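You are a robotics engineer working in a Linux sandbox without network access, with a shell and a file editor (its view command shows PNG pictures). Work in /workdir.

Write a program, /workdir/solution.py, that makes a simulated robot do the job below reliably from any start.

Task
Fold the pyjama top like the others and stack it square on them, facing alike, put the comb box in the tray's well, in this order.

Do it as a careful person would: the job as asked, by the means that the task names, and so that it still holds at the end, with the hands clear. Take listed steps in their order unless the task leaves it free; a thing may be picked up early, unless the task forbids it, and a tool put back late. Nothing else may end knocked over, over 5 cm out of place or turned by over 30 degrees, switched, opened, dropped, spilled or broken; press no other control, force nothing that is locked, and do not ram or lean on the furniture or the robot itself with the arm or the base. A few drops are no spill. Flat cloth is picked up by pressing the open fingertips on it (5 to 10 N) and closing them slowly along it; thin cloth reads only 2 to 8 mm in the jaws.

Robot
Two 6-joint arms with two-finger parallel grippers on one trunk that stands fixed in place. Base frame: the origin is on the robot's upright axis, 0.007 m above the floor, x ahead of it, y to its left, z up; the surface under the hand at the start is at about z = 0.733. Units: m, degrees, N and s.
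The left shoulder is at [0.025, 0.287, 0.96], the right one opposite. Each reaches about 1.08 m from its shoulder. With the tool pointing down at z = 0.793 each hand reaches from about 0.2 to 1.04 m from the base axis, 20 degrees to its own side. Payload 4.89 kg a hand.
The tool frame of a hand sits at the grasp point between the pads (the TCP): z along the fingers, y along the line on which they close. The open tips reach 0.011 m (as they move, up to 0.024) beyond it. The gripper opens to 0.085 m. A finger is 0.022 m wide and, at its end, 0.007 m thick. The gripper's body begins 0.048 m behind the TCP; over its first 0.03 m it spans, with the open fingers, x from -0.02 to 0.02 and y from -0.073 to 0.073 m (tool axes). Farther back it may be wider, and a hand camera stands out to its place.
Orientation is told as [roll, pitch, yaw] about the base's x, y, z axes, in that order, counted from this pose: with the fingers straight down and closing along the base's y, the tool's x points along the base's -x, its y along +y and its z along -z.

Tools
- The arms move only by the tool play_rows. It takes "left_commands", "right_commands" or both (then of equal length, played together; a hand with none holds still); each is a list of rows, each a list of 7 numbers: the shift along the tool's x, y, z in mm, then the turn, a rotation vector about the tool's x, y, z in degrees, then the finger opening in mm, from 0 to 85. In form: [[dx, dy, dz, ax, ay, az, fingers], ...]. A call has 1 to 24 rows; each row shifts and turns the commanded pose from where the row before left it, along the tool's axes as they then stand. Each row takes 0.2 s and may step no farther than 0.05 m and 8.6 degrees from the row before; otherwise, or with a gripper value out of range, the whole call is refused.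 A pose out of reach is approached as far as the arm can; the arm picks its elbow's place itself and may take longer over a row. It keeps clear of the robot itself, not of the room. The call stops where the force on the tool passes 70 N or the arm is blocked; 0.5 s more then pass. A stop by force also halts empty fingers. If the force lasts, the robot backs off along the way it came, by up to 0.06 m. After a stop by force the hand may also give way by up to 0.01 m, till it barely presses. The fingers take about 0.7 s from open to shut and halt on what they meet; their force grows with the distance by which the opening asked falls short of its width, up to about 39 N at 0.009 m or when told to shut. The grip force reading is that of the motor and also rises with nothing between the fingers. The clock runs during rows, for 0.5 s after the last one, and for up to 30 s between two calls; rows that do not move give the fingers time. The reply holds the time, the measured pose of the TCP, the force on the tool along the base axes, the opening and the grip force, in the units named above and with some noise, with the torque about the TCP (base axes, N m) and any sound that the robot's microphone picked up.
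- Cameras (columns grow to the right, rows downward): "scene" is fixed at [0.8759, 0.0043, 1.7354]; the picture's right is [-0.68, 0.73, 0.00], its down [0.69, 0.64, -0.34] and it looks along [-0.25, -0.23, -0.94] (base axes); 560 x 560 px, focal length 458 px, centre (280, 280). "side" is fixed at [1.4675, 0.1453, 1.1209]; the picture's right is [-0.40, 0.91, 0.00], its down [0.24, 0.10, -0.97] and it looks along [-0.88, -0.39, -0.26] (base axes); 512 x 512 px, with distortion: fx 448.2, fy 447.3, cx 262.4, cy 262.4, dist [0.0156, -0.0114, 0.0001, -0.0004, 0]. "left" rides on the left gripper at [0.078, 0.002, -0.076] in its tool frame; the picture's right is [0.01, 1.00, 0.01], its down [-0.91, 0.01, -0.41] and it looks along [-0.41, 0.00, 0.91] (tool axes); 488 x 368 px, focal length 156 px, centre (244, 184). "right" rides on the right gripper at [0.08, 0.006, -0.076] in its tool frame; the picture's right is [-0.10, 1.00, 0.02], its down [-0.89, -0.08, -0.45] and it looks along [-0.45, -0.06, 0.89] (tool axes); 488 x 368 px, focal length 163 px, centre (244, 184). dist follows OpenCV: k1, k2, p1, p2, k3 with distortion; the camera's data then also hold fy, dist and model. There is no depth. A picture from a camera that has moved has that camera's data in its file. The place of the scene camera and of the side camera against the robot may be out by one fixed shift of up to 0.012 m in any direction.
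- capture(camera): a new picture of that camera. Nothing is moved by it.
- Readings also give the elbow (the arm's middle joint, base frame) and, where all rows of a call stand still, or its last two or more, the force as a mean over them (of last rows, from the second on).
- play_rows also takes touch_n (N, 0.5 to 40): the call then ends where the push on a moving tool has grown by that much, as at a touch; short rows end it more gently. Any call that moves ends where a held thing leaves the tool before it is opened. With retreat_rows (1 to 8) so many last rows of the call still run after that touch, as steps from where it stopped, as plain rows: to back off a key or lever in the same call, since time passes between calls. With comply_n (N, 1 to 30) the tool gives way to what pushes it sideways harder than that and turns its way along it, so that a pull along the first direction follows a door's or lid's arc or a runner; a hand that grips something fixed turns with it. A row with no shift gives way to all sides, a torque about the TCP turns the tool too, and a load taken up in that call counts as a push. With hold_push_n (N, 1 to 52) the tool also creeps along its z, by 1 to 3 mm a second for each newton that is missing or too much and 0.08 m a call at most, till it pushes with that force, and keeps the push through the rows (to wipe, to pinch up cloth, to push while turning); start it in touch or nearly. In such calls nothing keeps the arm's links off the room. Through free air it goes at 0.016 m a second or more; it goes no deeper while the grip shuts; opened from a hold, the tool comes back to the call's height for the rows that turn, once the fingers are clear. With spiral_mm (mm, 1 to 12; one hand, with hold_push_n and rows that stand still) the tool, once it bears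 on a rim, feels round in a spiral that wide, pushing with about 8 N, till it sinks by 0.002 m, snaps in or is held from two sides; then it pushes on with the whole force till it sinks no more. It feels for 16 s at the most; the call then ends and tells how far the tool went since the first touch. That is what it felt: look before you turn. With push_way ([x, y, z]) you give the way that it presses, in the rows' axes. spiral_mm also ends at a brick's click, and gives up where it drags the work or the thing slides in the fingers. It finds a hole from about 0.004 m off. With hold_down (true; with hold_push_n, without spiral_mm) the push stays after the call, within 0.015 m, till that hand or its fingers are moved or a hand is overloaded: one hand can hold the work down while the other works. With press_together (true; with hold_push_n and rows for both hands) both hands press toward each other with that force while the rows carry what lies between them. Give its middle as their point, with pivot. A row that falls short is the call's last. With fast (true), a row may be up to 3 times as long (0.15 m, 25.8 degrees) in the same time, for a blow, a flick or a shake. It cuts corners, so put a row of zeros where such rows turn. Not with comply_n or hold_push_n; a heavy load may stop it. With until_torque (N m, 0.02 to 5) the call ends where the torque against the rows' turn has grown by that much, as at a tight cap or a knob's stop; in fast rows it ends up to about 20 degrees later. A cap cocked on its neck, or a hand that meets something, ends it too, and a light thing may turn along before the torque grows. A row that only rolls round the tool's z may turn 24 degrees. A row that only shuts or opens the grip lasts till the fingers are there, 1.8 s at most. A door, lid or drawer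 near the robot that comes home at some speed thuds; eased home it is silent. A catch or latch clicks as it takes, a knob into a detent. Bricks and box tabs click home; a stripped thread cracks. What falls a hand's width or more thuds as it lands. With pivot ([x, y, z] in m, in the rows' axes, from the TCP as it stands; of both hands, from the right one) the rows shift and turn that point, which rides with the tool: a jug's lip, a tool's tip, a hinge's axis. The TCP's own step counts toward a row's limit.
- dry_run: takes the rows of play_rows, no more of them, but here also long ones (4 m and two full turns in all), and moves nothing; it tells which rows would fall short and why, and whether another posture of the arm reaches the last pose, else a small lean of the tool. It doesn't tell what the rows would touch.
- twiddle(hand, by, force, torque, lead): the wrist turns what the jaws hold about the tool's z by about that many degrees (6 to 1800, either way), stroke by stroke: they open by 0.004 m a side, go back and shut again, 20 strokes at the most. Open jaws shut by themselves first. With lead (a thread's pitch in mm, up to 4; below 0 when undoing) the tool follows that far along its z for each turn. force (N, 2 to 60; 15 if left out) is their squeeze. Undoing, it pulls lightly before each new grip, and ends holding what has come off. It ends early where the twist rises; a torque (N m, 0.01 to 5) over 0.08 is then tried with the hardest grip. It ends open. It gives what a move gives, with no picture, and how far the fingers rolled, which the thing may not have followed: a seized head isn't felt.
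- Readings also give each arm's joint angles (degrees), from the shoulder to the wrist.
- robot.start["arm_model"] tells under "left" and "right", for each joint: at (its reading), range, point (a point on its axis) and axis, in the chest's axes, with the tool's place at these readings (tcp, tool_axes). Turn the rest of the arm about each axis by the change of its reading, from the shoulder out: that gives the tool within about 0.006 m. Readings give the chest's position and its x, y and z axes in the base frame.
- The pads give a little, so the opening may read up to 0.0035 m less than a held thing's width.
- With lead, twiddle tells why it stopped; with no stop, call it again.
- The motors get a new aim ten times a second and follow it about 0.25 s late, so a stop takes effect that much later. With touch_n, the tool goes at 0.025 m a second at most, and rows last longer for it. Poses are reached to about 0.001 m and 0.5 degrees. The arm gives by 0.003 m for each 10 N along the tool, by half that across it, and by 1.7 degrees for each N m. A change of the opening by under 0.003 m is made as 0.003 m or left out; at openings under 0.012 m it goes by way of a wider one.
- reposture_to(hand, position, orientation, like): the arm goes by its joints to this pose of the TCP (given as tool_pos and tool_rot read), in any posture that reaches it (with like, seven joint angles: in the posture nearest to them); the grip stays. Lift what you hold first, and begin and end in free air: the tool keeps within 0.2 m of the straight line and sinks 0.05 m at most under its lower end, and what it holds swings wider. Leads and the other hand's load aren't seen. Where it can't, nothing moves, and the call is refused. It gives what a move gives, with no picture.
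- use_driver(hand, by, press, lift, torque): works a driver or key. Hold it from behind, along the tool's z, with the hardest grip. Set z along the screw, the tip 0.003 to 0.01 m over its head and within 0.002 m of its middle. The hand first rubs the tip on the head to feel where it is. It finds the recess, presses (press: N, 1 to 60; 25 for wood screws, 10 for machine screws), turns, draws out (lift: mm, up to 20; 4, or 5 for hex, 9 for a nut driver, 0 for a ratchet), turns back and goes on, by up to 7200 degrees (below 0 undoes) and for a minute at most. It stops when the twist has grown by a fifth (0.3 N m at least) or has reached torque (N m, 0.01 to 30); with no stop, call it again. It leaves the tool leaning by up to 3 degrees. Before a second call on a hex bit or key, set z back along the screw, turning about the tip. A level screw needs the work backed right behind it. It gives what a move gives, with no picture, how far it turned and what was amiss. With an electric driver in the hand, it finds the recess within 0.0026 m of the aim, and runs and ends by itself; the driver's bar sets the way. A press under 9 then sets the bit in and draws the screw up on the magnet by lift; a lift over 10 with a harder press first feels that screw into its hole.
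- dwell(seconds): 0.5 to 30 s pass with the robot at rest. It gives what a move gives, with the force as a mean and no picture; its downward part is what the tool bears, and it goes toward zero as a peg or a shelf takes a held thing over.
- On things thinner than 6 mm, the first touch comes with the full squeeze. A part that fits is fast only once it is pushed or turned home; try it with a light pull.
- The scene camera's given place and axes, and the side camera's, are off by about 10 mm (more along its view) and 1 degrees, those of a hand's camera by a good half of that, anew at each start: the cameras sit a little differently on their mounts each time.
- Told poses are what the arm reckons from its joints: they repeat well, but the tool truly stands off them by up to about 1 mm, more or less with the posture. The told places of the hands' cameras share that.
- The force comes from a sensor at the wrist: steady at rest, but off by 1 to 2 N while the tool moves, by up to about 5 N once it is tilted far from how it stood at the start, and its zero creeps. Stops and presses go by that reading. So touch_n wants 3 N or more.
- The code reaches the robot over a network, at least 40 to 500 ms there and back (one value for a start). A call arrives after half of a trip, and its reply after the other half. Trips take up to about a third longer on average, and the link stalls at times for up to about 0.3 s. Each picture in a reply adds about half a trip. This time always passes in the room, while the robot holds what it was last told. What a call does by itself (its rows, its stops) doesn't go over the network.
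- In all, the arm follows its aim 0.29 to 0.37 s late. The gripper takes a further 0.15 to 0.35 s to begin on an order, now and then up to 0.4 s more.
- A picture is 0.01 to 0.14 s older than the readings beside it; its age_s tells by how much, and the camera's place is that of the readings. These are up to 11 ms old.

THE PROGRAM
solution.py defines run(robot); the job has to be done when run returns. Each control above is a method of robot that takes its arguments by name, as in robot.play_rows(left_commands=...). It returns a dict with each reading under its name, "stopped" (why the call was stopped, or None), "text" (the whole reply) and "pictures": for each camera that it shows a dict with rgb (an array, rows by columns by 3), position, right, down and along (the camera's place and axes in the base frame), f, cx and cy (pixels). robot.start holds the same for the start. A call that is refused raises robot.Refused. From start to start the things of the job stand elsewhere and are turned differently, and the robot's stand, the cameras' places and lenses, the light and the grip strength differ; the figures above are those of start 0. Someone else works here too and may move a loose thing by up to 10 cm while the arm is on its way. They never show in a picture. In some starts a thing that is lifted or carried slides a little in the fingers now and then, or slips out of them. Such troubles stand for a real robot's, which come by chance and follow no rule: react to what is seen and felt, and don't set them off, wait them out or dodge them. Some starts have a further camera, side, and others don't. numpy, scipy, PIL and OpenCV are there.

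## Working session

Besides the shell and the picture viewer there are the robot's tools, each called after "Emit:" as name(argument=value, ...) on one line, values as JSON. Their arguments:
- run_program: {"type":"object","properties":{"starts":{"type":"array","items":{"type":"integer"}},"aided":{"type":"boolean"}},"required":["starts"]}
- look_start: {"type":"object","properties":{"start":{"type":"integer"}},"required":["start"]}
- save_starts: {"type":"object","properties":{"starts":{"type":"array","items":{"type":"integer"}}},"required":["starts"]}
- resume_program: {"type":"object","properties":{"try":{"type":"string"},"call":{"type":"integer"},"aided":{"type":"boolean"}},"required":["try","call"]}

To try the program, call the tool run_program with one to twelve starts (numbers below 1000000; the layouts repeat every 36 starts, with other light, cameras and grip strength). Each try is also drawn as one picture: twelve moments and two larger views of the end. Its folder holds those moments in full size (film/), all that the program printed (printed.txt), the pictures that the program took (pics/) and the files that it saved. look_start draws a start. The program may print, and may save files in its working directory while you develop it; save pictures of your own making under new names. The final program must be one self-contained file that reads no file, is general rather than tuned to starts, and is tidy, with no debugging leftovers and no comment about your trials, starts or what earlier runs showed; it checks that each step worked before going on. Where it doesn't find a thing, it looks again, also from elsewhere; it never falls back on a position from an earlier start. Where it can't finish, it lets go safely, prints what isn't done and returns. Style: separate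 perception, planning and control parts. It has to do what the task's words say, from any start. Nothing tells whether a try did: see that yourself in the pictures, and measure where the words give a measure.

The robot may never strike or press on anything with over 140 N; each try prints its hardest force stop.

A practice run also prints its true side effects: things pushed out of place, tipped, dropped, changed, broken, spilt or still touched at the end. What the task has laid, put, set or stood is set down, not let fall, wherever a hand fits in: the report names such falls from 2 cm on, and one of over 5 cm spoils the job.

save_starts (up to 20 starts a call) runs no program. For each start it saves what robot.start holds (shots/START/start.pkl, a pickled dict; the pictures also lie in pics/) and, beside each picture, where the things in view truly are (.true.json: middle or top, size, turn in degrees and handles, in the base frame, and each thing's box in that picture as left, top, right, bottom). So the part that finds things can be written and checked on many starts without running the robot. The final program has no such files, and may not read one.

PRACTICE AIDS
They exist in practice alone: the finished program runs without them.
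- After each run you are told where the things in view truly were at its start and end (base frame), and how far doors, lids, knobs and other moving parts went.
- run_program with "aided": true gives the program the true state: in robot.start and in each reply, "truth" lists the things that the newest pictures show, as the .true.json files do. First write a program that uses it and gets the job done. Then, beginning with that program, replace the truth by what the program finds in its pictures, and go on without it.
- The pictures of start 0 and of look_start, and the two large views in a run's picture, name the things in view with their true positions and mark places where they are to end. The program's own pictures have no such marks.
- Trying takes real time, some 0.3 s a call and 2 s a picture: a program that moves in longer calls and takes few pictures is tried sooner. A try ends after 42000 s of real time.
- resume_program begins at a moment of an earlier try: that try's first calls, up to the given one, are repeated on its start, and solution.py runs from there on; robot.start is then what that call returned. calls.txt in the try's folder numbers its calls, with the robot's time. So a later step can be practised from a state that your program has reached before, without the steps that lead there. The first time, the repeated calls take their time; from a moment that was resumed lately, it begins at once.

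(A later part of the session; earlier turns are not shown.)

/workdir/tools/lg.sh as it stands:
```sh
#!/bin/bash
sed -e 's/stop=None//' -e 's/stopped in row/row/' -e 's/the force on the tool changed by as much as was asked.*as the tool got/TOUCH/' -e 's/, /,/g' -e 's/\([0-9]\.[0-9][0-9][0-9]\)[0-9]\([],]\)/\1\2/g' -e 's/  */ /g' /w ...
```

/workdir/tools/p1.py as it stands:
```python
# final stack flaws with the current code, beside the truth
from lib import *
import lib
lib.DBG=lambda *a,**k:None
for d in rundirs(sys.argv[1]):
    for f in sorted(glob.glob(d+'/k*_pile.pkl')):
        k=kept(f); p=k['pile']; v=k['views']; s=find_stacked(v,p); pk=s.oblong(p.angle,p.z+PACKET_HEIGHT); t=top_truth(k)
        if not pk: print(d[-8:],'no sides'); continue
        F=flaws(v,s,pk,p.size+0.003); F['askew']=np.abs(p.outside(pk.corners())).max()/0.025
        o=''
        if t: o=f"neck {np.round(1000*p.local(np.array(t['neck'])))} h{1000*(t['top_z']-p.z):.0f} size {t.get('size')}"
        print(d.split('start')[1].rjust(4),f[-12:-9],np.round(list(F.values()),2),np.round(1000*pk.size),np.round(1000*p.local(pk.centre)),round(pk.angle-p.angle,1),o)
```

Emit:
run_program(starts=[118,120,122,124,131,137,141,142,143,108,112,114], aided=true)

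```text
start 118: the program ran to its end; ended at 344 s after 161 calls; force stops 0; side effects: none; picture: runs/026_start118/film.png
truly, at the start (base frame, m): blue pyjama top middle [0.729, 0.127, 0.771], its own corners (two of the hem, then the upper outer ends) [[0.803, 0.192, 0.745], [0.696, 0.129, 0.751], [0.67, 0.22, 0.743], [0.8, 0.025, 0.743]], the middle of its top edge [0.654, 0.104, 0.749], 25% lying open; comb box middle [0.869, -0.454, 0.752], turned -114.0 degrees; tray's well top [0.699, -0.277, 0.747], turned -82.0 degrees; bamboo tray middle [0.823, -0.259, 0.752], turned -82.0 degrees; folded pyjama top middle [0.853, -0.253, 0.776]
truly, at the end (base frame, m): blue pyjama top middle [0.843, -0.256, 0.795], its own corners (two of the hem, then the upper outer ends) [[0.935, -0.232, 0.794], [0.918, -0.268, 0.795], [0.879, -0.24, 0.797], [0.887, -0.272, 0.795]], the middle of its top edge [0.935, -0.255, 0.795], 28% lying open; comb box middle [0.696, -0.279, 0.757], turned 98.0 degrees; tray's well top [0.697, -0.277, 0.747], turned -82.0 degrees; bamboo tray middle [0.822, -0.259, 0.752], turned -82.0 degrees; folded pyjama top middle [0.843, -0.255, 0.774]

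start 120: the program ran to its end; ended at 336 s after 175 calls; force stops 0; side effects: none; picture: runs/026_start120/film.png
truly, at the start (base frame, m): blue pyjama top middle [0.782, 0.211, 0.769], its own corners (two of the hem, then the upper outer ends) [[0.874, 0.255, 0.739], [0.782, 0.247, 0.737], [0.705, 0.275, 0.739], [0.827, 0.121, 0.736]], the middle of its top edge [0.693, 0.16, 0.746], 23% lying open; comb box middle [0.953, -0.32, 0.744], turned -65.0 degrees; tray's well top [0.732, -0.125, 0.74], turned -75.0 degrees; bamboo tray middle [0.861, -0.09, 0.745], turned -75.0 degrees; folded pyjama top middle [0.892, -0.08, 0.769]
truly, at the end (base frame, m): blue pyjama top middle [0.92, -0.368, 0.759], its own corners (two of the hem, then the upper outer ends) [[0.858, -0.346, 0.736], [0.871, -0.421, 0.737], [0.998, -0.382, 0.736], [0.963, -0.369, 0.737]], the middle of its top edge [0.945, -0.305, 0.79], 23% lying open; comb box middle [0.732, -0.125, 0.749], turned -75.0 degrees; tray's well top [0.732, -0.125, 0.74], turned -75.0 degrees; folded pyjama top middle [0.886, -0.081, 0.766]; folded pyjama top middle [0.894, -0.082, 0.749]; bamboo tray middle [0.861, -0.09, 0.745], turned -75.0 degrees

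start 122: the program ran to its end; ended at 544 s after 245 calls; force stops 0; side effects: none; picture: runs/026_start122/film.png
truly, at the start (base frame, m): blue pyjama top middle [0.798, 0.062, 0.772], its own corners (two of the hem, then the upper outer ends) [[0.719, 0.017, 0.746], [0.798, -0.014, 0.746], [0.91, 0.064, 0.746], [0.694, 0.076, 0.745]], the middle of its top edge [0.805, 0.123, 0.75], 22% lying open; comb box middle [0.97, -0.439, 0.753], turned -120.0 degrees; tray's well top [0.772, -0.195, 0.749], turned -82.0 degrees
truly, at the end (base frame, m): blue pyjama top middle [0.913, -0.173, 0.8], its own corners (two of the hem, then the upper outer ends) [[1.001, -0.134, 0.795], [0.97, -0.186, 0.8], [0.919, -0.158, 0.804], [0.899, -0.163, 0.794]], the middle of its top edge [1.009, -0.137, 0.8], 24% lying open; comb box middle [0.77, -0.197, 0.758], turned 97.0 degrees; tray's well top [0.77, -0.195, 0.749], turned -82.0 degrees
Trying again: the top's sides are not straight.

start 124: the program ran to its end; ended at 338 s after 171 calls; force stops 0; side effects: none; picture: runs/026_start124/film.png
truly, at the start (base frame, m): blue pyjama top middle [0.757, -0.078, 0.765], its own corners (two of the hem, then the upper outer ends) [[0.663, -0.094, 0.74], [0.734, -0.138, 0.74], [0.816, -0.053, 0.739], [0.638, -0.015, 0.739]], the middle of its top edge [0.717, -0.016, 0.741], 24% lying open; comb box middle [0.741, -0.654, 0.748], turned -108.0 degrees; tray's well top [0.644, -0.375, 0.743], turned -104.0 degrees
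truly, at the end (base frame, m): blue pyjama top middle [0.788, -0.41, 0.793], its own corners (two of the hem, then the upper outer ends) [[0.889, -0.421, 0.796], [0.881, -0.46, 0.796], [0.824, -0.377, 0.8], [0.754, -0.416, 0.785]], the middle of its top edge [0.871, -0.43, 0.798], 27% lying open; comb box middle [0.642, -0.374, 0.753], turned 76.0 degrees; tray's well top [0.642, -0.374, 0.743], turned -104.0 degrees; folded pyjama top middle [0.793, -0.41, 0.77]; bamboo tray middle [0.769, -0.405, 0.748], turned -104.0 degrees; folded pyjama top middle [0.8, -0.414, 0.752]

start 131: the program ran to its end; ended at 582 s after 297 calls; force stops 0; side effects: none; picture: runs/026_start131/film.png
truly, at the start (base frame, m): blue pyjama top middle [0.834, 0.151, 0.764], its own corners (two of the hem, then the upper outer ends) [[0.847, 0.227, 0.735], [0.83, 0.156, 0.742], [0.757, 0.175, 0.735], [0.887, 0.067, 0.735]], the middle of its top edge [0.774, 0.061, 0.748], 22% lying open; comb box middle [0.968, -0.371, 0.742], turned -72.0 degrees; tray's well top [0.832, -0.204, 0.739], turned -59.0 degrees
truly, at the end (base frame, m): blue pyjama top middle [0.963, -0.127, 0.789], its own corners (two of the hem, then the upper outer ends) [[1.047, -0.072, 0.791], [1.038, -0.098, 0.788], [0.97, -0.074, 0.799], [0.923, -0.159, 0.781]], the middle of its top edge [1.035, -0.079, 0.793], 26% lying open; comb box middle [0.826, -0.209, 0.747], turned -60.0 degrees; tray's well top [0.824, -0.209, 0.739], turned -60.0 degrees
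Trying again: the top is badly folded: a part sticks out.

start 137: the program ran to its end; ended at 294 s after 149 calls; force stops 0; side effects: none; picture: runs/026_start137/film.png
truly, at the start (base frame, m): blue pyjama top middle [0.753, 0.184, 0.761], its own corners (two of the hem, then the upper outer ends) [[0.826, 0.228, 0.754], [0.739, 0.201, 0.761], [0.746, 0.27, 0.739], [0.87, 0.246, 0.744]], the middle of its top edge [0.704, 0.174, 0.743], 22% lying open; comb box middle [0.903, -0.425, 0.747], turned -82.0 degrees; tray's well top [0.689, -0.089, 0.743], turned -103.0 degrees; folded pyjama top middle [0.848, -0.125, 0.772]; bamboo tray middle [0.816, -0.12, 0.748], turned -103.0 degrees; folded pyjama top middle [0.85, -0.129, 0.752]; blue welcome box left inner wall middle [0.709, 0.149, 0.559], turned to -0.0 degrees (shut 90.0, open 0.0); blue welcome box left wall top middle [0.73, 0.126, 0.559], turned to -0.0 degrees (shut 90.0, open 0.0)
truly, at the end (base frame, m): blue pyjama top middle [0.835, -0.123, 0.793], its own corners (two of the hem, then the upper outer ends) [[0.93, -0.141, 0.795], [0.922, -0.166, 0.797], [0.869, -0.084, 0.799], [0.834, -0.17, 0.791]], the middle of its top edge [0.919, -0.132, 0.8], 27% lying open; comb box middle [0.688, -0.089, 0.752], turned 76.0 degrees; tray's well top [0.689, -0.089, 0.743], turned -103.0 degrees
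truly, parts that move: blue welcome box left inner wall turns from 90 (shut) to 0 (open) degrees: -0 at the start, -0 to -0 on the way, -0 at the end; blue welcome box left wall top turns from 90 (shut) to 0 (open) degrees: -0 at the start, -0 to -0 on the way, -0 at the end; blue welcome box left outer wall turns from 90 (shut) to 0 (open) degrees: -0 at the start, -0 to -0 on the way, -0 at the end; blue welcome box left front ear turns from 90 (shut) to 0 (open) degrees: -0 at the start, -0 to -0 on the way, -0 at the end; blue welcome box front wall turns from 90 (shut) to 0 (open) degrees: 0 at the start, 0 to 0 on the way, 0 at the end

start 141: the program ran to its end; ended at 382 s after 196 calls; force stops 0; side effects: none; picture: runs/026_start141/film.png
truly, at the start (base frame, m): blue pyjama top middle [0.792, 0.119, 0.773], its own corners (two of the hem, then the upper outer ends) [[0.697, 0.083, 0.742], [0.789, 0.083, 0.74], [0.863, 0.049, 0.743], [0.755, 0.213, 0.74]], the middle of its top edge [0.885, 0.162, 0.749], 23% lying open; comb box middle [0.879, -0.446, 0.749], turned -117.0 degrees; tray's well top [0.715, -0.195, 0.744], turned -83.0 degrees; bamboo tray middle [0.848, -0.18, 0.749], turned -83.0 degrees; folded pyjama top middle [0.88, -0.174, 0.773]
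truly, at the end (base frame, m): blue pyjama top middle [0.766, 0.132, 0.766], its own corners (two of the hem, then the upper outer ends) [[0.719, 0.16, 0.74], [0.723, 0.069, 0.741], [0.827, 0.165, 0.74], [0.799, 0.15, 0.74]], the middle of its top edge [0.813, 0.172, 0.776], 17% lying open; comb box middle [0.715, -0.195, 0.754], turned -83.0 degrees; tray's well top [0.715, -0.195, 0.744], turned -83.0 degrees; folded pyjama top middle [0.874, -0.175, 0.771]; folded pyjama top middle [0.881, -0.177, 0.753]; bamboo tray middle [0.848, -0.18, 0.749], turned -83.0 degrees
Trying again: the fingers missed the comb box.

start 142: the program ran to its end; ended at 315 s after 152 calls; force stops 0; side effects: none; picture: runs/026_start142/film.png
truly, at the start (base frame, m): blue pyjama top middle [0.774, 0.277, 0.769], its own corners (two of the hem, then the upper outer ends) [[0.83, 0.331, 0.758], [0.785, 0.296, 0.751], [0.696, 0.314, 0.75], [0.875, 0.353, 0.747]], the middle of its top edge [0.746, 0.187, 0.754], 23% lying open; comb box middle [0.971, -0.324, 0.755], turned -63.0 degrees; tray's well top [0.773, -0.162, 0.75], turned -68.0 degrees; bamboo tray middle [0.903, -0.109, 0.755], turned -68.0 degrees
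truly, at the end (base frame, m): blue pyjama top middle [0.927, -0.093, 0.803], its own corners (two of the hem, then the upper outer ends) [[1.013, -0.042, 0.805], [1.019, -0.07, 0.803], [0.908, -0.047, 0.805], [0.958, -0.121, 0.805]], the middle of its top edge [1.011, -0.06, 0.813], 26% lying open; comb box middle [0.773, -0.161, 0.76], turned -68.0 degrees; tray's well top [0.773, -0.162, 0.75], turned -68.0 degrees

start 143: the program ran to its end; ended at 376 s after 173 calls; force stops 0; side effects: none; picture: runs/026_start143/film.png
truly, at the start (base frame, m): blue pyjama top middle [0.725, 0.212, 0.77], its own corners (two of the hem, then the upper outer ends) [[0.637, 0.172, 0.745], [0.723, 0.158, 0.745], [0.809, 0.144, 0.748], [0.655, 0.274, 0.745]], the middle of its top edge [0.795, 0.273, 0.753], 21% lying open; comb box middle [0.956, -0.338, 0.753], turned -96.0 degrees; tray's well top [0.696, -0.094, 0.749], turned -82.0 degrees; bamboo tray middle [0.834, -0.076, 0.754], turned -82.0 degrees; folded pyjama top middle [0.868, -0.069, 0.778]; folded pyjama top middle [0.871, -0.072, 0.758]
truly, at the end (base frame, m): blue pyjama top middle [0.853, -0.074, 0.797], its own corners (two of the hem, then the upper outer ends) [[0.949, -0.054, 0.8], [0.946, -0.094, 0.797], [0.86, -0.037, 0.806], [0.863, -0.115, 0.798]], the middle of its top edge [0.944, -0.055, 0.8], 28% lying open; comb box middle [0.704, -0.139, 0.758], turned -82.0 degrees; tray's well top [0.696, -0.094, 0.749], turned -82.0 degrees
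Trying again: the comb box slipped out.

start 108: the program ran to its end; ended at 664 s after 352 calls; force stops 0; side effects: none; picture: runs/026_start108/film.png
truly, at the start (base frame, m): blue pyjama top middle [0.811, 0.022, 0.762], its own corners (two of the hem, then the upper outer ends) [[0.714, -0.001, 0.736], [0.818, -0.013, 0.735], [0.806, -0.059, 0.772], [0.797, 0.125, 0.734]], the middle of its top edge [0.919, 0.048, 0.744], 23% lying open; comb box middle [0.91, -0.487, 0.742], turned -94.0 degrees; tray's well top [0.721, -0.231, 0.738], turned -95.0 degrees; bamboo tray middle [0.854, -0.241, 0.743], turned -95.0 degrees; folded pyjama top middle [0.887, -0.242, 0.767]; folded pyjama top middle [0.89, -0.245, 0.748]
truly, at the end (base frame, m): blue pyjama top middle [0.781, 0.058, 0.759], its own corners (two of the hem, then the upper outer ends) [[0.71, 0.093, 0.737], [0.717, 0.003, 0.735], [0.877, 0.063, 0.736], [0.851, 0.088, 0.737]], the middle of its top edge [0.851, 0.11, 0.766], 24% lying open; comb box middle [0.72, -0.232, 0.747], turned 86.0 degrees; tray's well top [0.721, -0.231, 0.738], turned -94.0 degrees; folded pyjama top middle [0.874, -0.24, 0.763]; folded pyjama top middle [0.883, -0.243, 0.746]; bamboo tray middle [0.854, -0.24, 0.743], turned -94.0 degrees
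Trying again: the top is badly folded: its collar is off the middle.
Trying again: the comb box slipped out.
Trying again: stopped in row 1 (right hand): the force on the tool changed by as much as was asked; the commanded pose now lies on the row's line, as far along as the tool got.

start 112: the program ran to its end; ended at 1165 s after 467 calls; force stops 0; side effects: none; picture: runs/026_start112/film.png
truly, at the start (base frame, m): blue pyjama top middle [0.822, 0.118, 0.769], its own corners (two of the hem, then the upper outer ends) [[0.855, 0.176, 0.74], [0.8, 0.135, 0.74], [0.734, 0.121, 0.739], [0.914, 0.096, 0.739]], the middle of its top edge [0.787, 0.008, 0.745], 22% lying open; comb box middle [0.902, -0.494, 0.747], turned -72.0 degrees; tray's well top [0.749, -0.255, 0.743], turned -78.0 degrees; bamboo tray middle [0.882, -0.227, 0.747], turned -78.0 degrees; folded pyjama top middle [0.914, -0.219, 0.772]; folded pyjama top middle [0.918, -0.221, 0.752]
truly, at the end (base frame, m): blue pyjama top middle [0.908, -0.214, 0.792], its own corners (two of the hem, then the upper outer ends) [[1.01, -0.187, 0.784], [1.016, -0.219, 0.79], [0.901, -0.191, 0.798], [0.915, -0.202, 0.793]], the middle of its top edge [0.987, -0.198, 0.791], 27% lying open; comb box middle [0.747, -0.25, 0.751], turned -79.0 degrees; tray's well top [0.749, -0.255, 0.743], turned -78.0 degrees
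Trying again: the cloth slipped out.
Trying again: the top is badly folded: its collar is off the middle.
Trying again: the comb box slipped out.

start 114: the program ran to its end; ended at 723 s after 364 calls; force stops 0; side effects: none; picture: runs/026_start114/film.png
truly, at the start (base frame, m): blue pyjama top middle [0.788, 0.1, 0.764], its own corners (two of the hem, then the upper outer ends) [[0.854, 0.169, 0.735], [0.796, 0.079, 0.734], [0.738, 0.142, 0.733], [0.815, 0.008, 0.74]], the middle of its top edge [0.676, 0.058, 0.749], 24% lying open; comb box middle [0.967, -0.425, 0.741], turned -78.0 degrees; tray's well top [0.766, -0.176, 0.737], turned -78.0 degrees; bamboo tray middle [0.901, -0.149, 0.742], turned -78.0 degrees; folded pyjama top middle [0.933, -0.14, 0.766]; folded pyjama top middle [0.937, -0.142, 0.747]
truly, at the end (base frame, m): blue pyjama top middle [0.773, 0.127, 0.758], its own corners (two of the hem, then the upper outer ends) [[0.715, 0.116, 0.734], [0.735, 0.047, 0.746], [0.83, 0.116, 0.733], [0.826, 0.152, 0.733]], the middle of its top edge [0.822, 0.152, 0.767], 17% lying open; comb box middle [0.766, -0.175, 0.746], turned -79.0 degrees; tray's well top [0.766, -0.176, 0.737], turned -78.0 degrees; folded pyjama top middle [0.93, -0.141, 0.763]; folded pyjama top middle [0.936, -0.142, 0.746]; bamboo tray middle [0.901, -0.149, 0.742], turned -78.0 degrees
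truly, parts that move: blue welcome box left front ear turns from 90 (shut) to 0 (open) degrees: -0 at the start, -0 to -0 on the way, -0 at the end; blue welcome box front wall turns from 90 (shut) to 0 (open) degrees: 0 at the start, 0 to 0 on the way, 0 at the end
Trying again: the top is badly folded: its collar is off the middle.
```

```bash
cd /workdir/tools && python3 p1.py '026_*'; python3 h1.py '026_*'; grep -h "middles\|'aside'.*'ok'" ../runs/026_*/log.txt | cut -c1-100; python3 stage.py '026_*' 3
```

```text
 108 k40 [0.47 0.63 0.06 0.3  0.27 0.43] [189. 172.] [-4.  1.] -3.2 neck [76.  3.] h53 size None
 112 k55 [0.46 0.49 0.6  0.3  0.27 0.68] [198. 164.] [3. 3.] 4.7 neck [83.  5.] h41 size None
 114 k40 [0.43 0.6  0.72 0.6  0.37 0.64] [201. 157.] [ 4. -2.] -2.5 neck [100.   5.] h35 size None
 118 k20 [0.64 0.63 0.18 0.   0.26 0.61] [188. 179.] [-6. -5.] -4.5 neck [ 86. -12.] h38 size None
 120 k20 [0.52 0.41 0.23 0.   0.19 0.33] [189. 165.] [-5.  0.] -0.1 neck [78. -5.] h41 size None
 122 k35 [0.63 0.57 0.69 0.74 0.31 0.4 ] [191. 158.] [-6. -1.] 0.9 neck [88. 24.] h43 size None
 124 k22 [0.46 0.68 0.13 0.15 0.28 0.41] [190. 175.] [-4.  1.] -2.6 neck [76. -1.] h39 size None
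 131 k39 [0.3  0.55 0.4  0.3  0.29 0.37] [194. 170.] [ 1. -2.] -1.5 neck [84.  0.] h39 size None
 137 k20 [0.46 0.62 0.1  0.3  0.32 0.25] [186. 170.] [-4.  2.] 0.2 neck [75.  9.] h38 size None
 141 k19 [0.38 0.54 0.25 0.15 0.2  0.39] [192. 168.] [ 2. -1.] 2.6 neck [96.  1.] h39 size None
 142 k20 [0.25 0.41 0.62 0.   0.19 0.55] [198. 160.] [5. 2.] 0.9 neck [91.  2.] h52 size None
 143 k23 [0.58 0.72 0.12 0.3  0.34 0.37] [188. 175.] [-3.  1.] -2.9 neck [83.  5.] h38 size None
108.15 drag0.15 neck  -8->-14 x  -7 hem dy -11 dx   3 |   0 w2.6   9 w3.3 |   2/-13 w2.6  22/-9 w3.3 | 
108.33 drag0.16 neck   3->-32 x  -1 hem dy -35 dx   4 |  -0 w3.3  10 w5.6 |   4/-12 w2.3  24/ 8 w2.6 | 
112.31 drag0.16 neck   6-> -7 x  -9 hem dy -14 dx  -0 |   0 w3.2   9 w3.6 |   2/-13 w2.9  23/ 1 w3.6 | 
112.51 drag0.16 neck   4->-16 x -27 hem dy -16 dx   6 |  -0 w5.2   9 w2.9 |   3/-13 w3.2  24/ 1 w2.3 | 
114.21 drag0.16 neck   4->-10 x -18 hem dy -14 dx  -2 |   0 w3.1  10 w3.9 |   3/-17 w3.1  29/ 7 w3.6 | 
114.36 drag0.16 neck   4-> 23 x -27 hem dy  16 dx  -5 |  -0 w6.4  10 w6.4 |   0/-17 w5.6  34/ 3 w5.9 | again
118.16 drag0.16 neck   2-> 25 x  16 hem dy  26 dx  -3 |  -0 w6.3   9 w3.6 |  -4/-25 w4.4  27/ 1 w3.2 | again
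120.16 drag0.16 neck   2->  4 x   5 hem dy   1 dx  -0 |  -0 w3.6  45 w3.3 |   1/-25 w3.3  48/-23 w3.3 | 
122.31 drag0.16 neck   5->  6 x  21 hem dy -25 dx  -4 |  -0 w3.6   9 w4.8 |   2/-17 w3.6  26/-3 w4.8 | 
124.15 drag0.14 neck   3->-13 x   7 hem dy -13 dx  -3 |   0 w3.1   9 w5.6 |  -1/-1 w3.1  19/-2 w3.1 | 
131.15 drag0.16 neck   1->-14 x -30 hem dy -12 dx  -4 |   0 w3.6   9 w2.6 |   4/-25 w3.3  29/ 8 w2.6 | 
131.35 drag0.16 neck  -2-> 22 x  12 hem dy  -3 dx   5 |   0 w5.0  10 w5.3 |  -1/-25 w2.6  28/-2 w3.3 | 
137.16 drag0.16 neck  -1-> -7 x  -0 hem dy  -7 dx  -2 |  -0 w4.8  18 w3.5 |   2/-25 w1.6  33/-10 w3.5 | 
141.15 drag0.16 neck   0->-11 x -45 hem dy -18 dx  -5 |   0 w4.3  10 w5.2 |   2/-21 w2.8  22/-9 w4.3 | 
142.16 drag0.16 neck   2->  2 x -22 hem dy   3 dx  -2 |   0 w4.0   9 w2.9 |   1/-25 w3.6  28/ 0 w2.9 | 
143.19 drag0.16 neck  -2-> 16 x   7 hem dy   6 dx   1 |   0 w3.5   9 w4.3 |  -2/-25 w3.2  31/-0 w4.3 | 
 1520     {'middles': array([-0.004, -0.001])}
 1520     {'aside': -0.007500000000000002, 'ok': True, 'roll': 102.2971407460062}
 3257     {'middles': array([-0.034, -0.031])}
 3257     {'aside': -0.0375, 'ok': True, 'roll': 102.72277902247055}
 4459     {'middles': array([-0.015, -0.013])}
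 4459     {'aside': -0.019, 'ok': True, 'roll': 96.90815286153371}
 6434     {'middles': array([-0.023, -0.018])}
 6434     {'aside': -0.02549999999999999, 'ok': True, 'roll': 104.70106946780696}
 2631     {'middles': array([-0.018, -0.011])}
 2631     {'aside': -0.0195, 'ok': True, 'roll': 103.87422795051215}
 3885     {'middles': array([0.013, 0.017])}
 3885     {'aside': 0.009999999999999998, 'ok': True, 'roll': 98.16073509188402}
 1989     {'middles': array([0.027, 0.027])}
 1989     {'aside': 0.021999999999999995, 'ok': True, 'roll': 86.57646275888267}
 1797     {'middles': array([0.001])}
 1797     {'aside': -0.003999999999999999, 'ok': True, 'roll': 78.38766860395435}
 3347     {'middles': array([-0.003, -0.005])}
 3347     {'aside': -0.009000000000000005, 'ok': True, 'roll': 102.18596588771209}
 1643     {'middles': array([-0.017, -0.009])}
 1643     {'aside': -0.018, 'ok': True, 'roll': 91.54933308777886}
 1586     {'middles': array([-0.019])}
 1586     {'aside': -0.023799999999999984, 'ok': True, 'roll': 105.81693115985213}
 3770     {'middles': array([0.006, 0.011])}
 3770     {'aside': 0.0035000000000000074, 'ok': True, 'roll': 98.85766350707793}
 1788     {'middles': array([-0.01 , -0.004])}
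 1788     {'aside': -0.012000000000000007, 'ok': True, 'roll': 113.12772453616475}
 1607     {'middles': array([-0.01 , -0.007])}
 1607     {'aside': -0.013750000000000009, 'ok': True, 'roll': 104.19880697301336}
 1918     {'middles': array([-0.004,  0.003])}
 1918     {'aside': -0.0055000000000000005, 'ok': True, 'roll': 101.8459806024221}
 2170     {'middles': array([0.011, 0.018])}
 2170     {'aside': 0.009500000000000012, 'ok': True, 'roll': 99.64538217168284}
```

View /workdir/view/a.png

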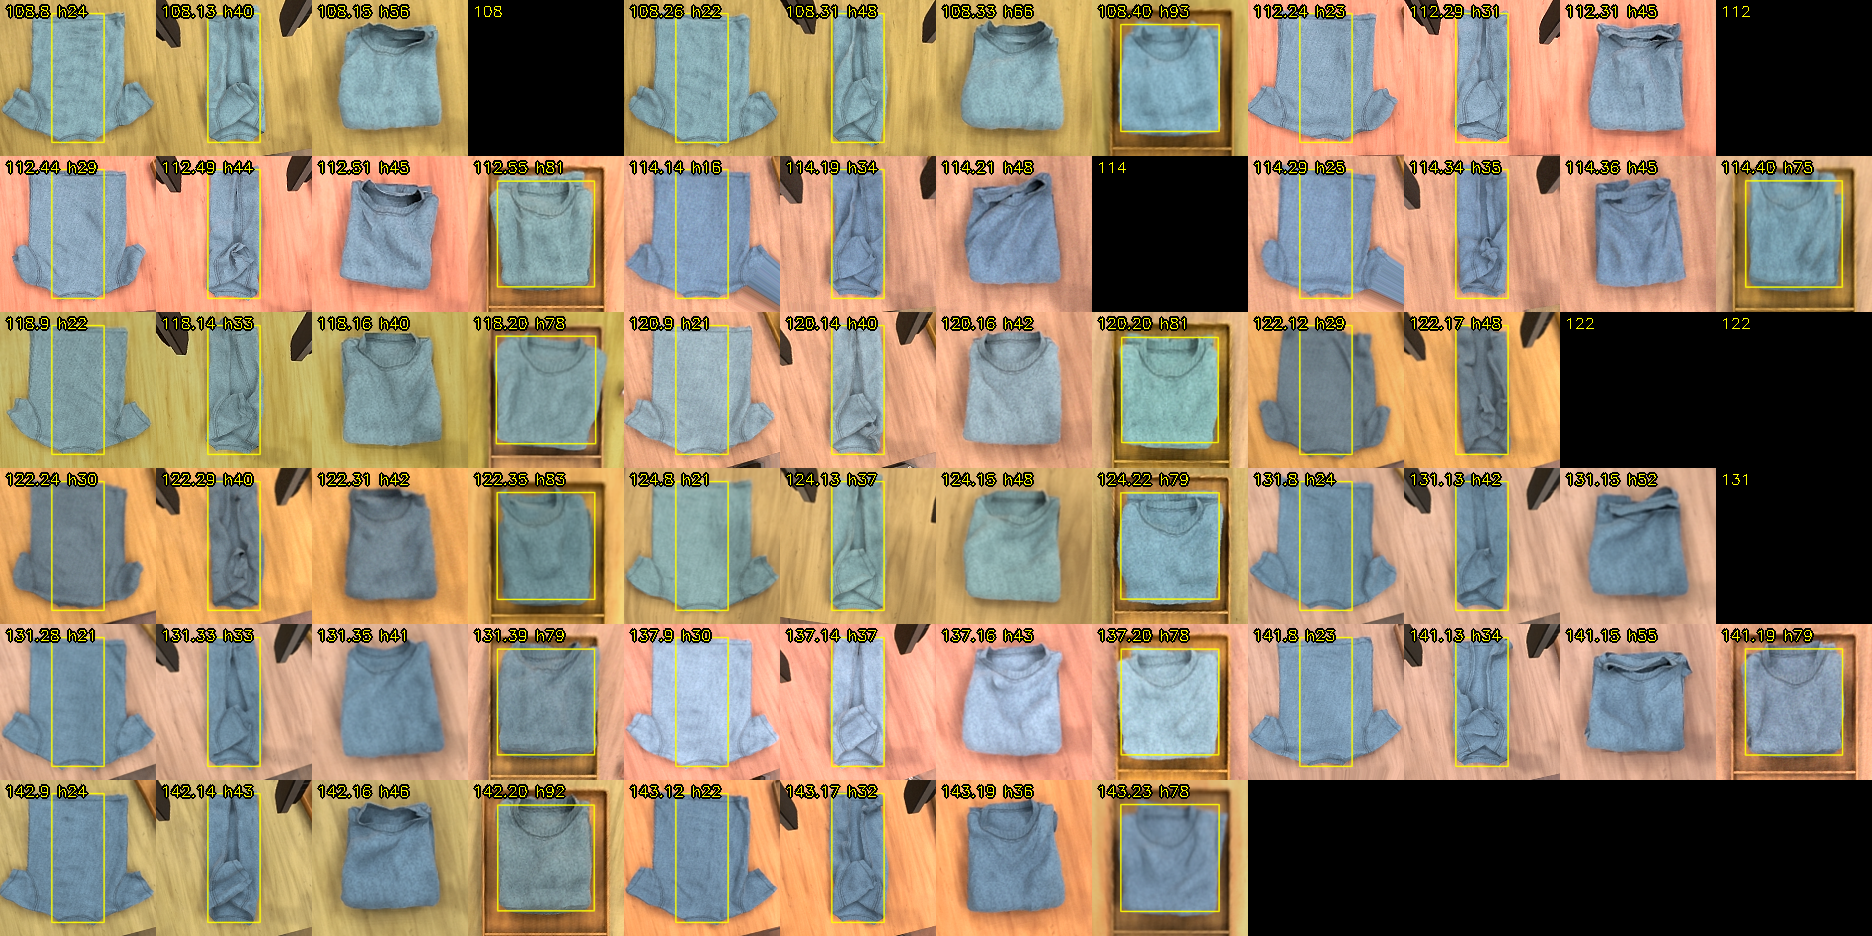

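```bash
cd /workdir && for s in 143 108 112 141; do echo == $s; sed -n '/sides.: /,/DONE/p' runs/026_start$s/log.txt | sed 's/l:\[.*r:/r:/; s/; the commanded.*  r:/ r:/; s/stop=None//; s/^ *[0-9]* *//' | grep -v "keep\|follow" | grep -v "g0\.[0-3]$" | cut -c1-200; done
```

```text
== 143
{'sides': 2.0224766088791926}
#155 t=338.9   r:[0.9565, -0.3394, 0.771][-0.2, 0.4, 83.8] F[0.3, 0.4, 0.2] w0.034 g0.6
#157 t=345.3   r:[0.9565, -0.3394, 0.771][-0.2, 0.4, 83.8] F[0.1, 0.3, 0.0] w0.0335 g2.4
#158 t=347.8   r:[0.9565, -0.3392, 0.7712][-0.2, 0.3, 83.8] F[0.0, 0.6, 0.1] w0.0335 g4.4
#159 t=349.0   r:[0.9563, -0.3402, 0.8054][0.0, -0.2, 83.3] F[0.3, 0.1, -0.2] w0.0335 g4.2
#160 t=350.9   r:[0.7345, -0.3701, 0.8077][-0.1, 0.0, 98.2] F[0.5, 0.5, -0.3] w0.0335 g3.8
TROUBLE the comb box slipped out
box Oblong(centre=array([ 0.704, -0.14 ]), angle=98.29390018214029, size=array([0.114, 0.032]), z=0.7662229872517105) -0.0101
DONE
== 108
{'sides': 2.349708931037828}
#281 t=535.6   r:[0.9088, -0.4878, 0.758][0.2, 0.0, -93.9] F[0.7, -0.7, 0.3] w0.03 g2.5
#282 t=538.5 stop=stopped in row 6 (right hand): the held thing left the tool r:[0.9088, -0.4878, 0.758][0.2, 0.0, -93.9] F[0.9, -0.8, 0.1] w0.029 g1.8
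#283 t=540.6   r:[0.9088, -0.4878, 0.7581][0.2, 0.0, -93.9] F[0.7, -0.9, 0.3] w0.029 g4.6
#284 t=541.6   r:[0.9088, -0.4869, 0.7943][0.2, 0.0, -93.9] F[0.4, -0.4, -0.6] w0.029 g4.0
TROUBLE the comb box slipped out
box Oblong(centre=array([ 0.883, -0.484]), angle=107.85374031586568, size=array([0.102, 0.028]), z=0.7492832768156549) 0.2449
{'sides': 2.4825082403853616}
TROUBLE stopped in row 1 (right hand): the force on the tool changed by as much as was asked; the commanded pose now lies on the row's line, as far along as the tool got
box Oblong(centre=array([ 0.9  , -0.486]), angle=107.24011153727335, size=array([0.103, 0.028]), z=0.7492832768156549) 0.2582
{'sides': 2.4978070891838717}
#314 t=590.8   r:[0.9006, -0.4855, 0.7588][0.2, 0.2, -73.1] F[0.9, -0.8, 0.3] w0.029 g4.0
#315 t=591.7   r:[0.8997, -0.4857, 0.794][0.2, 0.2, -72.5] F[0.9, -0.5, -0.8] w0.029 g4.2
#316 t=596.4   r:[0.7025, -0.4716, 0.7946][-0.1, 0.2, 86.0] F[1.1, -1.0, -0.6] w0.029 g3.5
#317 t=598.3   r:[0.7202, -0.2316, 0.7986][0.2, 0.0, 85.9] F[0.9, -1.0, -0.3] w0.029 g3.6
#318 t=599.2   r:[0.7196, -0.2313, 0.789][0.2, -0.2, 85.9] F[0.4, -0.7, 0.2] w0.029 g3.5
#319 t=601.2 stop=stopped in row 1 (right hand): the force on the tool changed by as much as was asked r:[0.7198, -0.2311, 0.7637][-0.3, 0.1, 85.9] F[0.8, -0.2, 0.7] w0.029 g3.3
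box Oblong(centre=array([ 0.718, -0.232]), angle=86.18280787047796, size=array([0.103, 0.028]), z=0.7542832768156549) -0.0193
DONE
== 112
{'sides': 1.6029714944669875}
#434 t=1095.5   r:[0.9017, -0.4949, 0.7625][0.1, 0.0, -72.9] F[0.0, 0.1, -0.1] w0.0324 g0.5
#435 t=1098.8 stop=stopped in row 6 (right hand): the held thing left the tool r:[0.9017, -0.4948, 0.7626][0.1, 0.1, -72.9] F[0.1, 0.3, 0.4] w0.032 g2.4
#436 t=1101.3   r:[0.9017, -0.4948, 0.7626][0.1, 0.0, -72.9] F[0.0, 0.3, 0.4] w0.032 g5.4
#437 t=1102.6   r:[0.9013, -0.4947, 0.7985][0.1, 0.0, -72.9] F[0.2, -0.6, -0.7] w0.032 g5.5
TROUBLE the comb box slipped out
box Oblong(centre=array([ 0.863, -0.508]), angle=105.13275177911714, size=array([0.099, 0.031]), z=0.7538075489023645) 0.2125
{'sides': 1.7562043289209208}
#454 t=1139.2   r:[0.8634, -0.5083, 0.7623][0.2, 0.0, -74.9] F[-0.3, -0.2, 0.4] w0.0324 g0.4
#455 t=1141.9   r:[0.8634, -0.5083, 0.7623][0.2, 0.0, -74.9] F[-0.3, 0.0, 0.3] w0.032 g1.4
#456 t=1144.6   r:[0.8634, -0.5083, 0.7623][0.2, 0.0, -74.9] F[0.2, 0.0, 0.3] w0.032 g5.4
#457 t=1145.9   r:[0.8626, -0.5082, 0.7988][-0.3, 0.2, -74.9] F[-0.6, 0.2, -0.4] w0.032 g5.4
#458 t=1147.4   r:[0.802, -0.5203, 0.7992][0.3, 0.0, -78.3] F[0.3, 0.3, 0.0] w0.032 g6.5
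#459 t=1149.8   r:[0.747, -0.2558, 0.8028][-0.3, -0.1, -78.3] F[0.0, -0.2, -0.1] w0.032 g5.6
#460 t=1151.1   r:[0.7465, -0.256, 0.7933][-0.3, -0.1, -78.3] F[0.3, 0.3, -0.2] w0.032 g5.6
#461 t=1153.6 stop=stopped in row 1 (right hand): the force on the tool changed by as much as was asked r:[0.7467, -0.2562, 0.7667][0.2, -0.2, -78.3] F[0.1, 0.0, 0.2] w0.032 g5.3
box Oblong(centre=array([ 0.745, -0.25 ]), angle=101.70132070473188, size=array([0.11 , 0.031]), z=0.7588075489023645) -0.019
DONE
== 141
{'sides': 1.8241400911959815}
TROUBLE the fingers missed the comb box
box Oblong(centre=array([ 0.844, -0.515]), angle=63.12892282792101, size=array([0.105, 0.029]), z=0.7570335192189213) 0.2711
{'sides': 1.9327292127810702}
#155 t=298.2   r:[0.8438, -0.5148, 0.7668][0.2, 0.1, 63.2] F[0.1, -0.5, 0.3] w0.0304 g2.2
#156 t=300.4   r:[0.8438, -0.5148, 0.7668][0.2, 0.1, 63.2] F[0.2, -0.4, 0.4] w0.0304 g6.2
#157 t=301.3   r:[0.8435, -0.5161, 0.802][0.0, -0.4, 62.7] F[-0.2, -0.1, -0.1] w0.0304 g6.0
#158 t=303.0   r:[0.7532, -0.5265, 0.8022][0.0, 0.6, 96.7] F[0.5, -0.4, 0.1] w0.0304 g5.9
#159 t=305.1   r:[0.7149, -0.1929, 0.8078][0.0, -0.3, 96.5] F[0.2, -0.6, -0.2] w0.0304 g5.6
#160 t=306.0   r:[0.7152, -0.1938, 0.797][-0.2, -0.3, 96.5] F[0.2, -0.7, 0.1] w0.0304 g6.0
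#161 t=308.1 stop=stopped in row 1 (right hand): the force on the tool changed by as much as was asked r:[0.715, -0.194, 0.7713][0.2, 0.2, 96.5] F[0.6, 0.3, 0.5] w0.0304 g5.6
box Oblong(centre=array([ 0.715, -0.193]), angle=96.85388146132793, size=array([0.105, 0.029]), z=0.7620335192189213) -0.0199
DONE
```

```bash
cd /workdir && for s in 143:16[0-3] 108:28[4-7] 112:43[7-9] 108:29[2-7]; do echo == $s; grep "#${s#*:} " runs/026_start${s%:*}/log.txt | sed 's/l:\[.*r:/r:/; s/; the commanded.*  r:/ r:/; s/stop=None//; s/^ *[0-9]* *//'; done; grep -B3 -A2 "cloth slipped" runs/026_start112/log.txt | cut -c1-300; grep -c "lay " runs/026_*/log.txt; grep " lay \|area\|TROUBLE\|strip" runs/026_start112/log.txt | cut -c1-110
```

```text
== 143:16[0-3]
#160 t=350.9   r:[0.7345, -0.3701, 0.8077][-0.1, 0.0, 98.2] F[0.5, 0.5, -0.3] w0.0335 g3.8
#161 t=353.2 stop=stopped in row 6 (right hand): the held thing left the tool r:[0.6986, -0.0942, 0.8107][0.4, 0.1, 97.7] F[0.5, 0.2, -0.4] w0.0316 g0.1
#162 t=355.6   r:[0.6983, -0.0945, 0.9306][0.3, 0.0, 97.6] F[0.2, 0.2, -0.5] w0.0556 g0.0
#163 t=357.7   r:[0.822, -0.0798, 1.0469][0.0, -4.8, 14.7] F[0.4, -0.2, -0.8] w0.0853 g0.1
== 108:28[4-7]
#284 t=541.6   r:[0.9088, -0.4869, 0.7943][0.2, 0.0, -93.9] F[0.4, -0.4, -0.6] w0.029 g4.0
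#285 t=543.4 stop=stopped in row 6 (right hand): the held thing left the tool r:[0.8555, -0.4836, 0.7945][0.1, -0.2, -47.6] F[0.8, -1.1, -0.2] w0.0281 g0.1
#286 t=545.5   r:[0.8553, -0.4835, 0.915][0.1, -0.2, -47.6] F[0.7, -0.8, -0.8] w0.0525 g0.0
#287 t=547.0   r:[0.8667, -0.2391, 1.0349][0.0, 0.1, 3.4] F[0.2, -0.7, -0.1] w0.0851 g0.0
== 112:43[7-9]
#437 t=1102.6   r:[0.9013, -0.4947, 0.7985][0.1, 0.0, -72.9] F[0.2, -0.6, -0.7] w0.032 g5.5
#438 t=1104.3 stop=stopped in row 3 (right hand): the held thing left the tool r:[0.802, -0.5154, 0.7993][-0.1, 0.2, -78.0] F[0.4, -0.1, 0.2] w0.03 g0.0
#439 t=1106.8   r:[0.8024, -0.5154, 0.9198][-0.2, 0.1, -78.0] F[-0.6, 0.0, -0.2] w0.054 g0.1
== 108:29[2-7]
#293 t=552.5   r:[0.883, -0.4838, 0.7781][0.0, 0.0, -72.3] F[0.3, -0.9, 0.5] w0.0548 g0.0
#294 t=554.0 stop=stopped in row 1 (right hand): the force on the tool changed by as much as was asked r:[0.8839, -0.4837, 0.7692][0.4, 0.0, -72.2] F[0.4, -1.0, 2.0] w0.0548 g0.3
#295 t=556.1   r:[0.8838, -0.4836, 0.8882][0.0, -0.3, -72.2] F[0.4, -1.0, -0.7] w0.0795 g0.1
#296 t=558.6   r:[0.8668, -0.2412, 1.0358][0.2, 0.2, 3.3] F[0.4, -1.0, 0.1] w0.0851 g0.1
 2742       #127 t=324.7 stop=stopped in row 2 (right hand): the held thing left the tool; the commanded pose is now the measured one  l:[0.8507, 0.3396, 1.2534][48.4, 13.5, -98.7] F[0.2, 0.3, -0.2] w0.0023 g34.6 r:[0.7674, 0.0206, 1.256][-43.5, -27.1, 86.2] F[-0.2, -2.5, -1.5] w0.0 g26.1
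 2742 lay last Frame(origin=array([0.713, 0.201]), angle=-10) 0.3093 run 0.348 0.318 1.2472
 2777       #128 t=330.2 stop=None  l:[0.7387, 0.3541, 0.7752][1.7, 0.4, -100.1] F[0.5, -0.1, 0.4] w0.0023 g34.6 r:[0.6857, 0.0499, 0.7753][-1.6, -1.1, 80.0] F[-0.3, -0.5, 1.1] w0.0 g28.0
 2777 TROUBLE the cloth slipped out
 2788       #129 t=332.7 stop=None  l:[0.7385, 0.3537, 0.895][1.7, 0.4, -100.1] F[0.2, -0.1, 0.2] w0.026 g0.0 r:[0.6854, 0.0493, 0.8953][-1.5, -1.1, 80.0] F[-0.3, -0.5, -0.1] w0.026 g0.0
 2789       #130 t=335.0 stop=None  l:[0.8181, 0.1571, 1.1039][0.1, -9.9, -9.3] F[0.0, 0.0, -0.3] w0.0852 g0.0 r:[0.581, -0.5008, 1.017][0.1, -9.8, -23.6] F[1.0, -0.9, 0.2] w0.026 g0.0
runs/026_start108/log.txt:9
runs/026_start112/log.txt:23
runs/026_start114/log.txt:13
runs/026_start118/log.txt:4
runs/026_start120/log.txt:4
runs/026_start122/log.txt:8
runs/026_start124/log.txt:3
runs/026_start131/log.txt:11
runs/026_start137/log.txt:4
runs/026_start141/log.txt:3
runs/026_start142/log.txt:4
runs/026_start143/log.txt:5
   42 area 0.0268 score 0.2063 face up None Frame(origin=array([1.076, 0.226]), angle=-179.29733948311872)
  219 lay rope Frame(origin=array([0.808, 0.375]), angle=-100) 0.0 run 0.48 0.45 0.3863
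  395 area 0.0383 score 0.3498 face up None Frame(origin=array([1.077, 0.172]), angle=171.3558295180096)
  638 lay tips Frame(origin=array([0.962, 0.149]), angle=-15) 0.4135 run 0.31 -0.28 0.611
  738 area 0.0721 score 0.4803 face up None Frame(origin=array([0.845, 0.045]), angle=52.9619261870256)
 1061 lay hem Frame(origin=array([1.033, 0.133]), angle=-10) 0.28 run 0.392 -0.362 0.3422
 1181 area 0.0865 score 0.6324 face up None Frame(origin=array([1.056, 0.156]), angle=171.39954460051865)
 1407 lay tips Frame(origin=array([0.963, 0.161]), angle=-15) 0.4398 run 0.31 -0.28 0.6005
 1499 area 0.0612 score 0.3135 face up None Frame(origin=array([0.9  , 0.275]), angle=-67.16508914169921)
 1732 lay tips Frame(origin=array([0.661, 0.144]), angle=-5) 0.3219 run 0.39 0.36 0.8243
 1817 area 0.0809 score 0.4711 face up None Frame(origin=array([0.741, 0.285]), angle=-97.98255514338214)
 2021 lay side Frame(origin=array([0.686, 0.155]), angle=-5) 0.3528 run 0.3931 0.3931 0.9211
 2105 area 0.0886 score 0.4881 face up None Frame(origin=array([0.835, 0.346]), angle=-93.90679669444091)
 2297 lay tips Frame(origin=array([0.964, 0.173]), angle=-15) 0.4506 run 0.31 -0.28 0.5987
 2368 area 0.0919 score 0.742 face up None Frame(origin=array([0.712, 0.252]), angle=-19.812334945685564)
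 2522 lay hem Frame(origin=array([1.033, 0.121]), angle=-10) 0.2601 run 0.392 -0.362 0.3721
 2595 area 0.1029 score 0.8411 face up False Frame(origin=array([1.075, 0.12 ]), angle=174.57358961164704)
 2742 lay last Frame(origin=array([0.713, 0.201]), angle=-10) 0.3093 run 0.348 0.318 1.2472
 2777 TROUBLE the cloth slipped out
 2790 area 0.0555 score 0.3478 face up None Frame(origin=array([1.083, 0.269]), angle=-176.68576311786205)
 2919 lay tips Frame(origin=array([0.673, 0.144]), angle=-5) 0.3549 run 0.39 0.36 0.8494
 2991 area 0.0868 score 0.4061 face up None Frame(origin=array([0.754, 0.308]), angle=-96.67376851656131)
 3151 lay tips Frame(origin=array([0.661, 0.144]), angle=-5) 0.3453 run 0.39 0.36 0.8259
 3223 area 0.0964 score 0.5694 face up True Frame(origin=array([0.728, 0.323]), angle=-83.10712812884198)
 3373 lay tips Frame(origin=array([0.962, 0.149]), angle=-15) 0.3962 run 0.31 -0.28 0.6216
 3441 area 0.0933 score 0.8144 face up True Frame(origin=array([0.895, 0.364]), angle=-87.997657194633)
 3578 lay hem Frame(origin=array([1.033, 0.133]), angle=-10) 0.2848 run 0.392 -0.362 0.3422
 3639 area 0.1113 score 1.1122 face up True Frame(origin=array([1.054, 0.116]), angle=168.93405883163052)
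 3793 lay side Frame(origin=array([1.033, 0.133]), angle=-5) 0.3074 run 0.4231 -0.3931 3.4934
 3870 area 0.108 score 0.8499 face up False Frame(origin=array([ 0.956, -0.054]), angle=106.39668007268608)
 3996 lay last Frame(origin=array([0.712, 0.189]), angle=-10) 0.2469 run 0.348 0.318 1.255
 4064 area 0.1158 score 1.1683 face up False Frame(origin=array([1.032, 0.141]), angle=173.28800659834747)
 4347 strip [-0.003 -0.006] [0.009 0.005]
 4518 TROUBLE the top is badly folded: its collar is off the middle
 4524 area 0.0293 score 0.3429 face up None Frame(origin=array([0.846, 0.072]), angle=86.24580758983745)
 4600 lay rope Frame(origin=array([0.808, 0.375]), angle=-100) 0.0 run 0.48 0.45 0.3863
 4663 area 0.0389 score 0.2464 face up None Frame(origin=array([1.042, 0.147]), angle=172.04742392749324)
 4807 lay tips Frame(origin=array([0.661, 0.144]), angle=-5) 0.3195 run 0.39 0.36 0.8242
 4871 area 0.05 score 0.3462 face up None Frame(origin=array([0.475, 0.316]), angle=-33.541529174494826)
 5002 lay tips Frame(origin=array([0.673, 0.144]), angle=-5) 0.3728 run 0.39 0.36 0.8513
 5068 area 0.0552 score 0.3019 face up None Frame(origin=array([0.457, 0.248]), angle=-23.711921997027503)
 5213 lay tips Frame(origin=array([0.661, 0.144]), angle=-5) 0.31 run 0.39 0.36 0.8237
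 5281 area 0.1074 score 0.9043 face up False Frame(origin=array([0.797, 0.319]), angle=-88.82690294225313)
 5434 lay side Frame(origin=array([0.8  , 0.436]), angle=-70) 0.3176 run 0.3931 0.3931 1.3629
 5509 area 0.1011 score 0.6296 face up False Frame(origin=array([1.007, 0.393]), angle=-149.91033931280998)
 5654 lay last Frame(origin=array([0.713, 0.201]), angle=-10) 0.25 run 0.348 0.318 1.2472
 5721 area 0.1042 score 0.8445 face up False Frame(origin=array([1.029, 0.185]), angle=171.38102968902024)
 5823 lay hem Frame(origin=array([1.033, 0.121]), angle=-10) 0.25 run 0.392 -0.362 0.3721
 5886 area 0.1114 score 1.1084 face up False Frame(origin=array([1.057, 0.137]), angle=171.8249142861897)
 6007 lay last Frame(origin=array([0.712, 0.189]), angle=-10) 0.2465 run 0.348 0.318 1.255
 6056 area 0.1136 score 1.183 face up False Frame(origin=array([1.041, 0.134]), angle=170.46040852948255)
 6321 strip [-0.003 -0.007] [0.006 0.001]
 6727 TROUBLE the comb box slipped out
```

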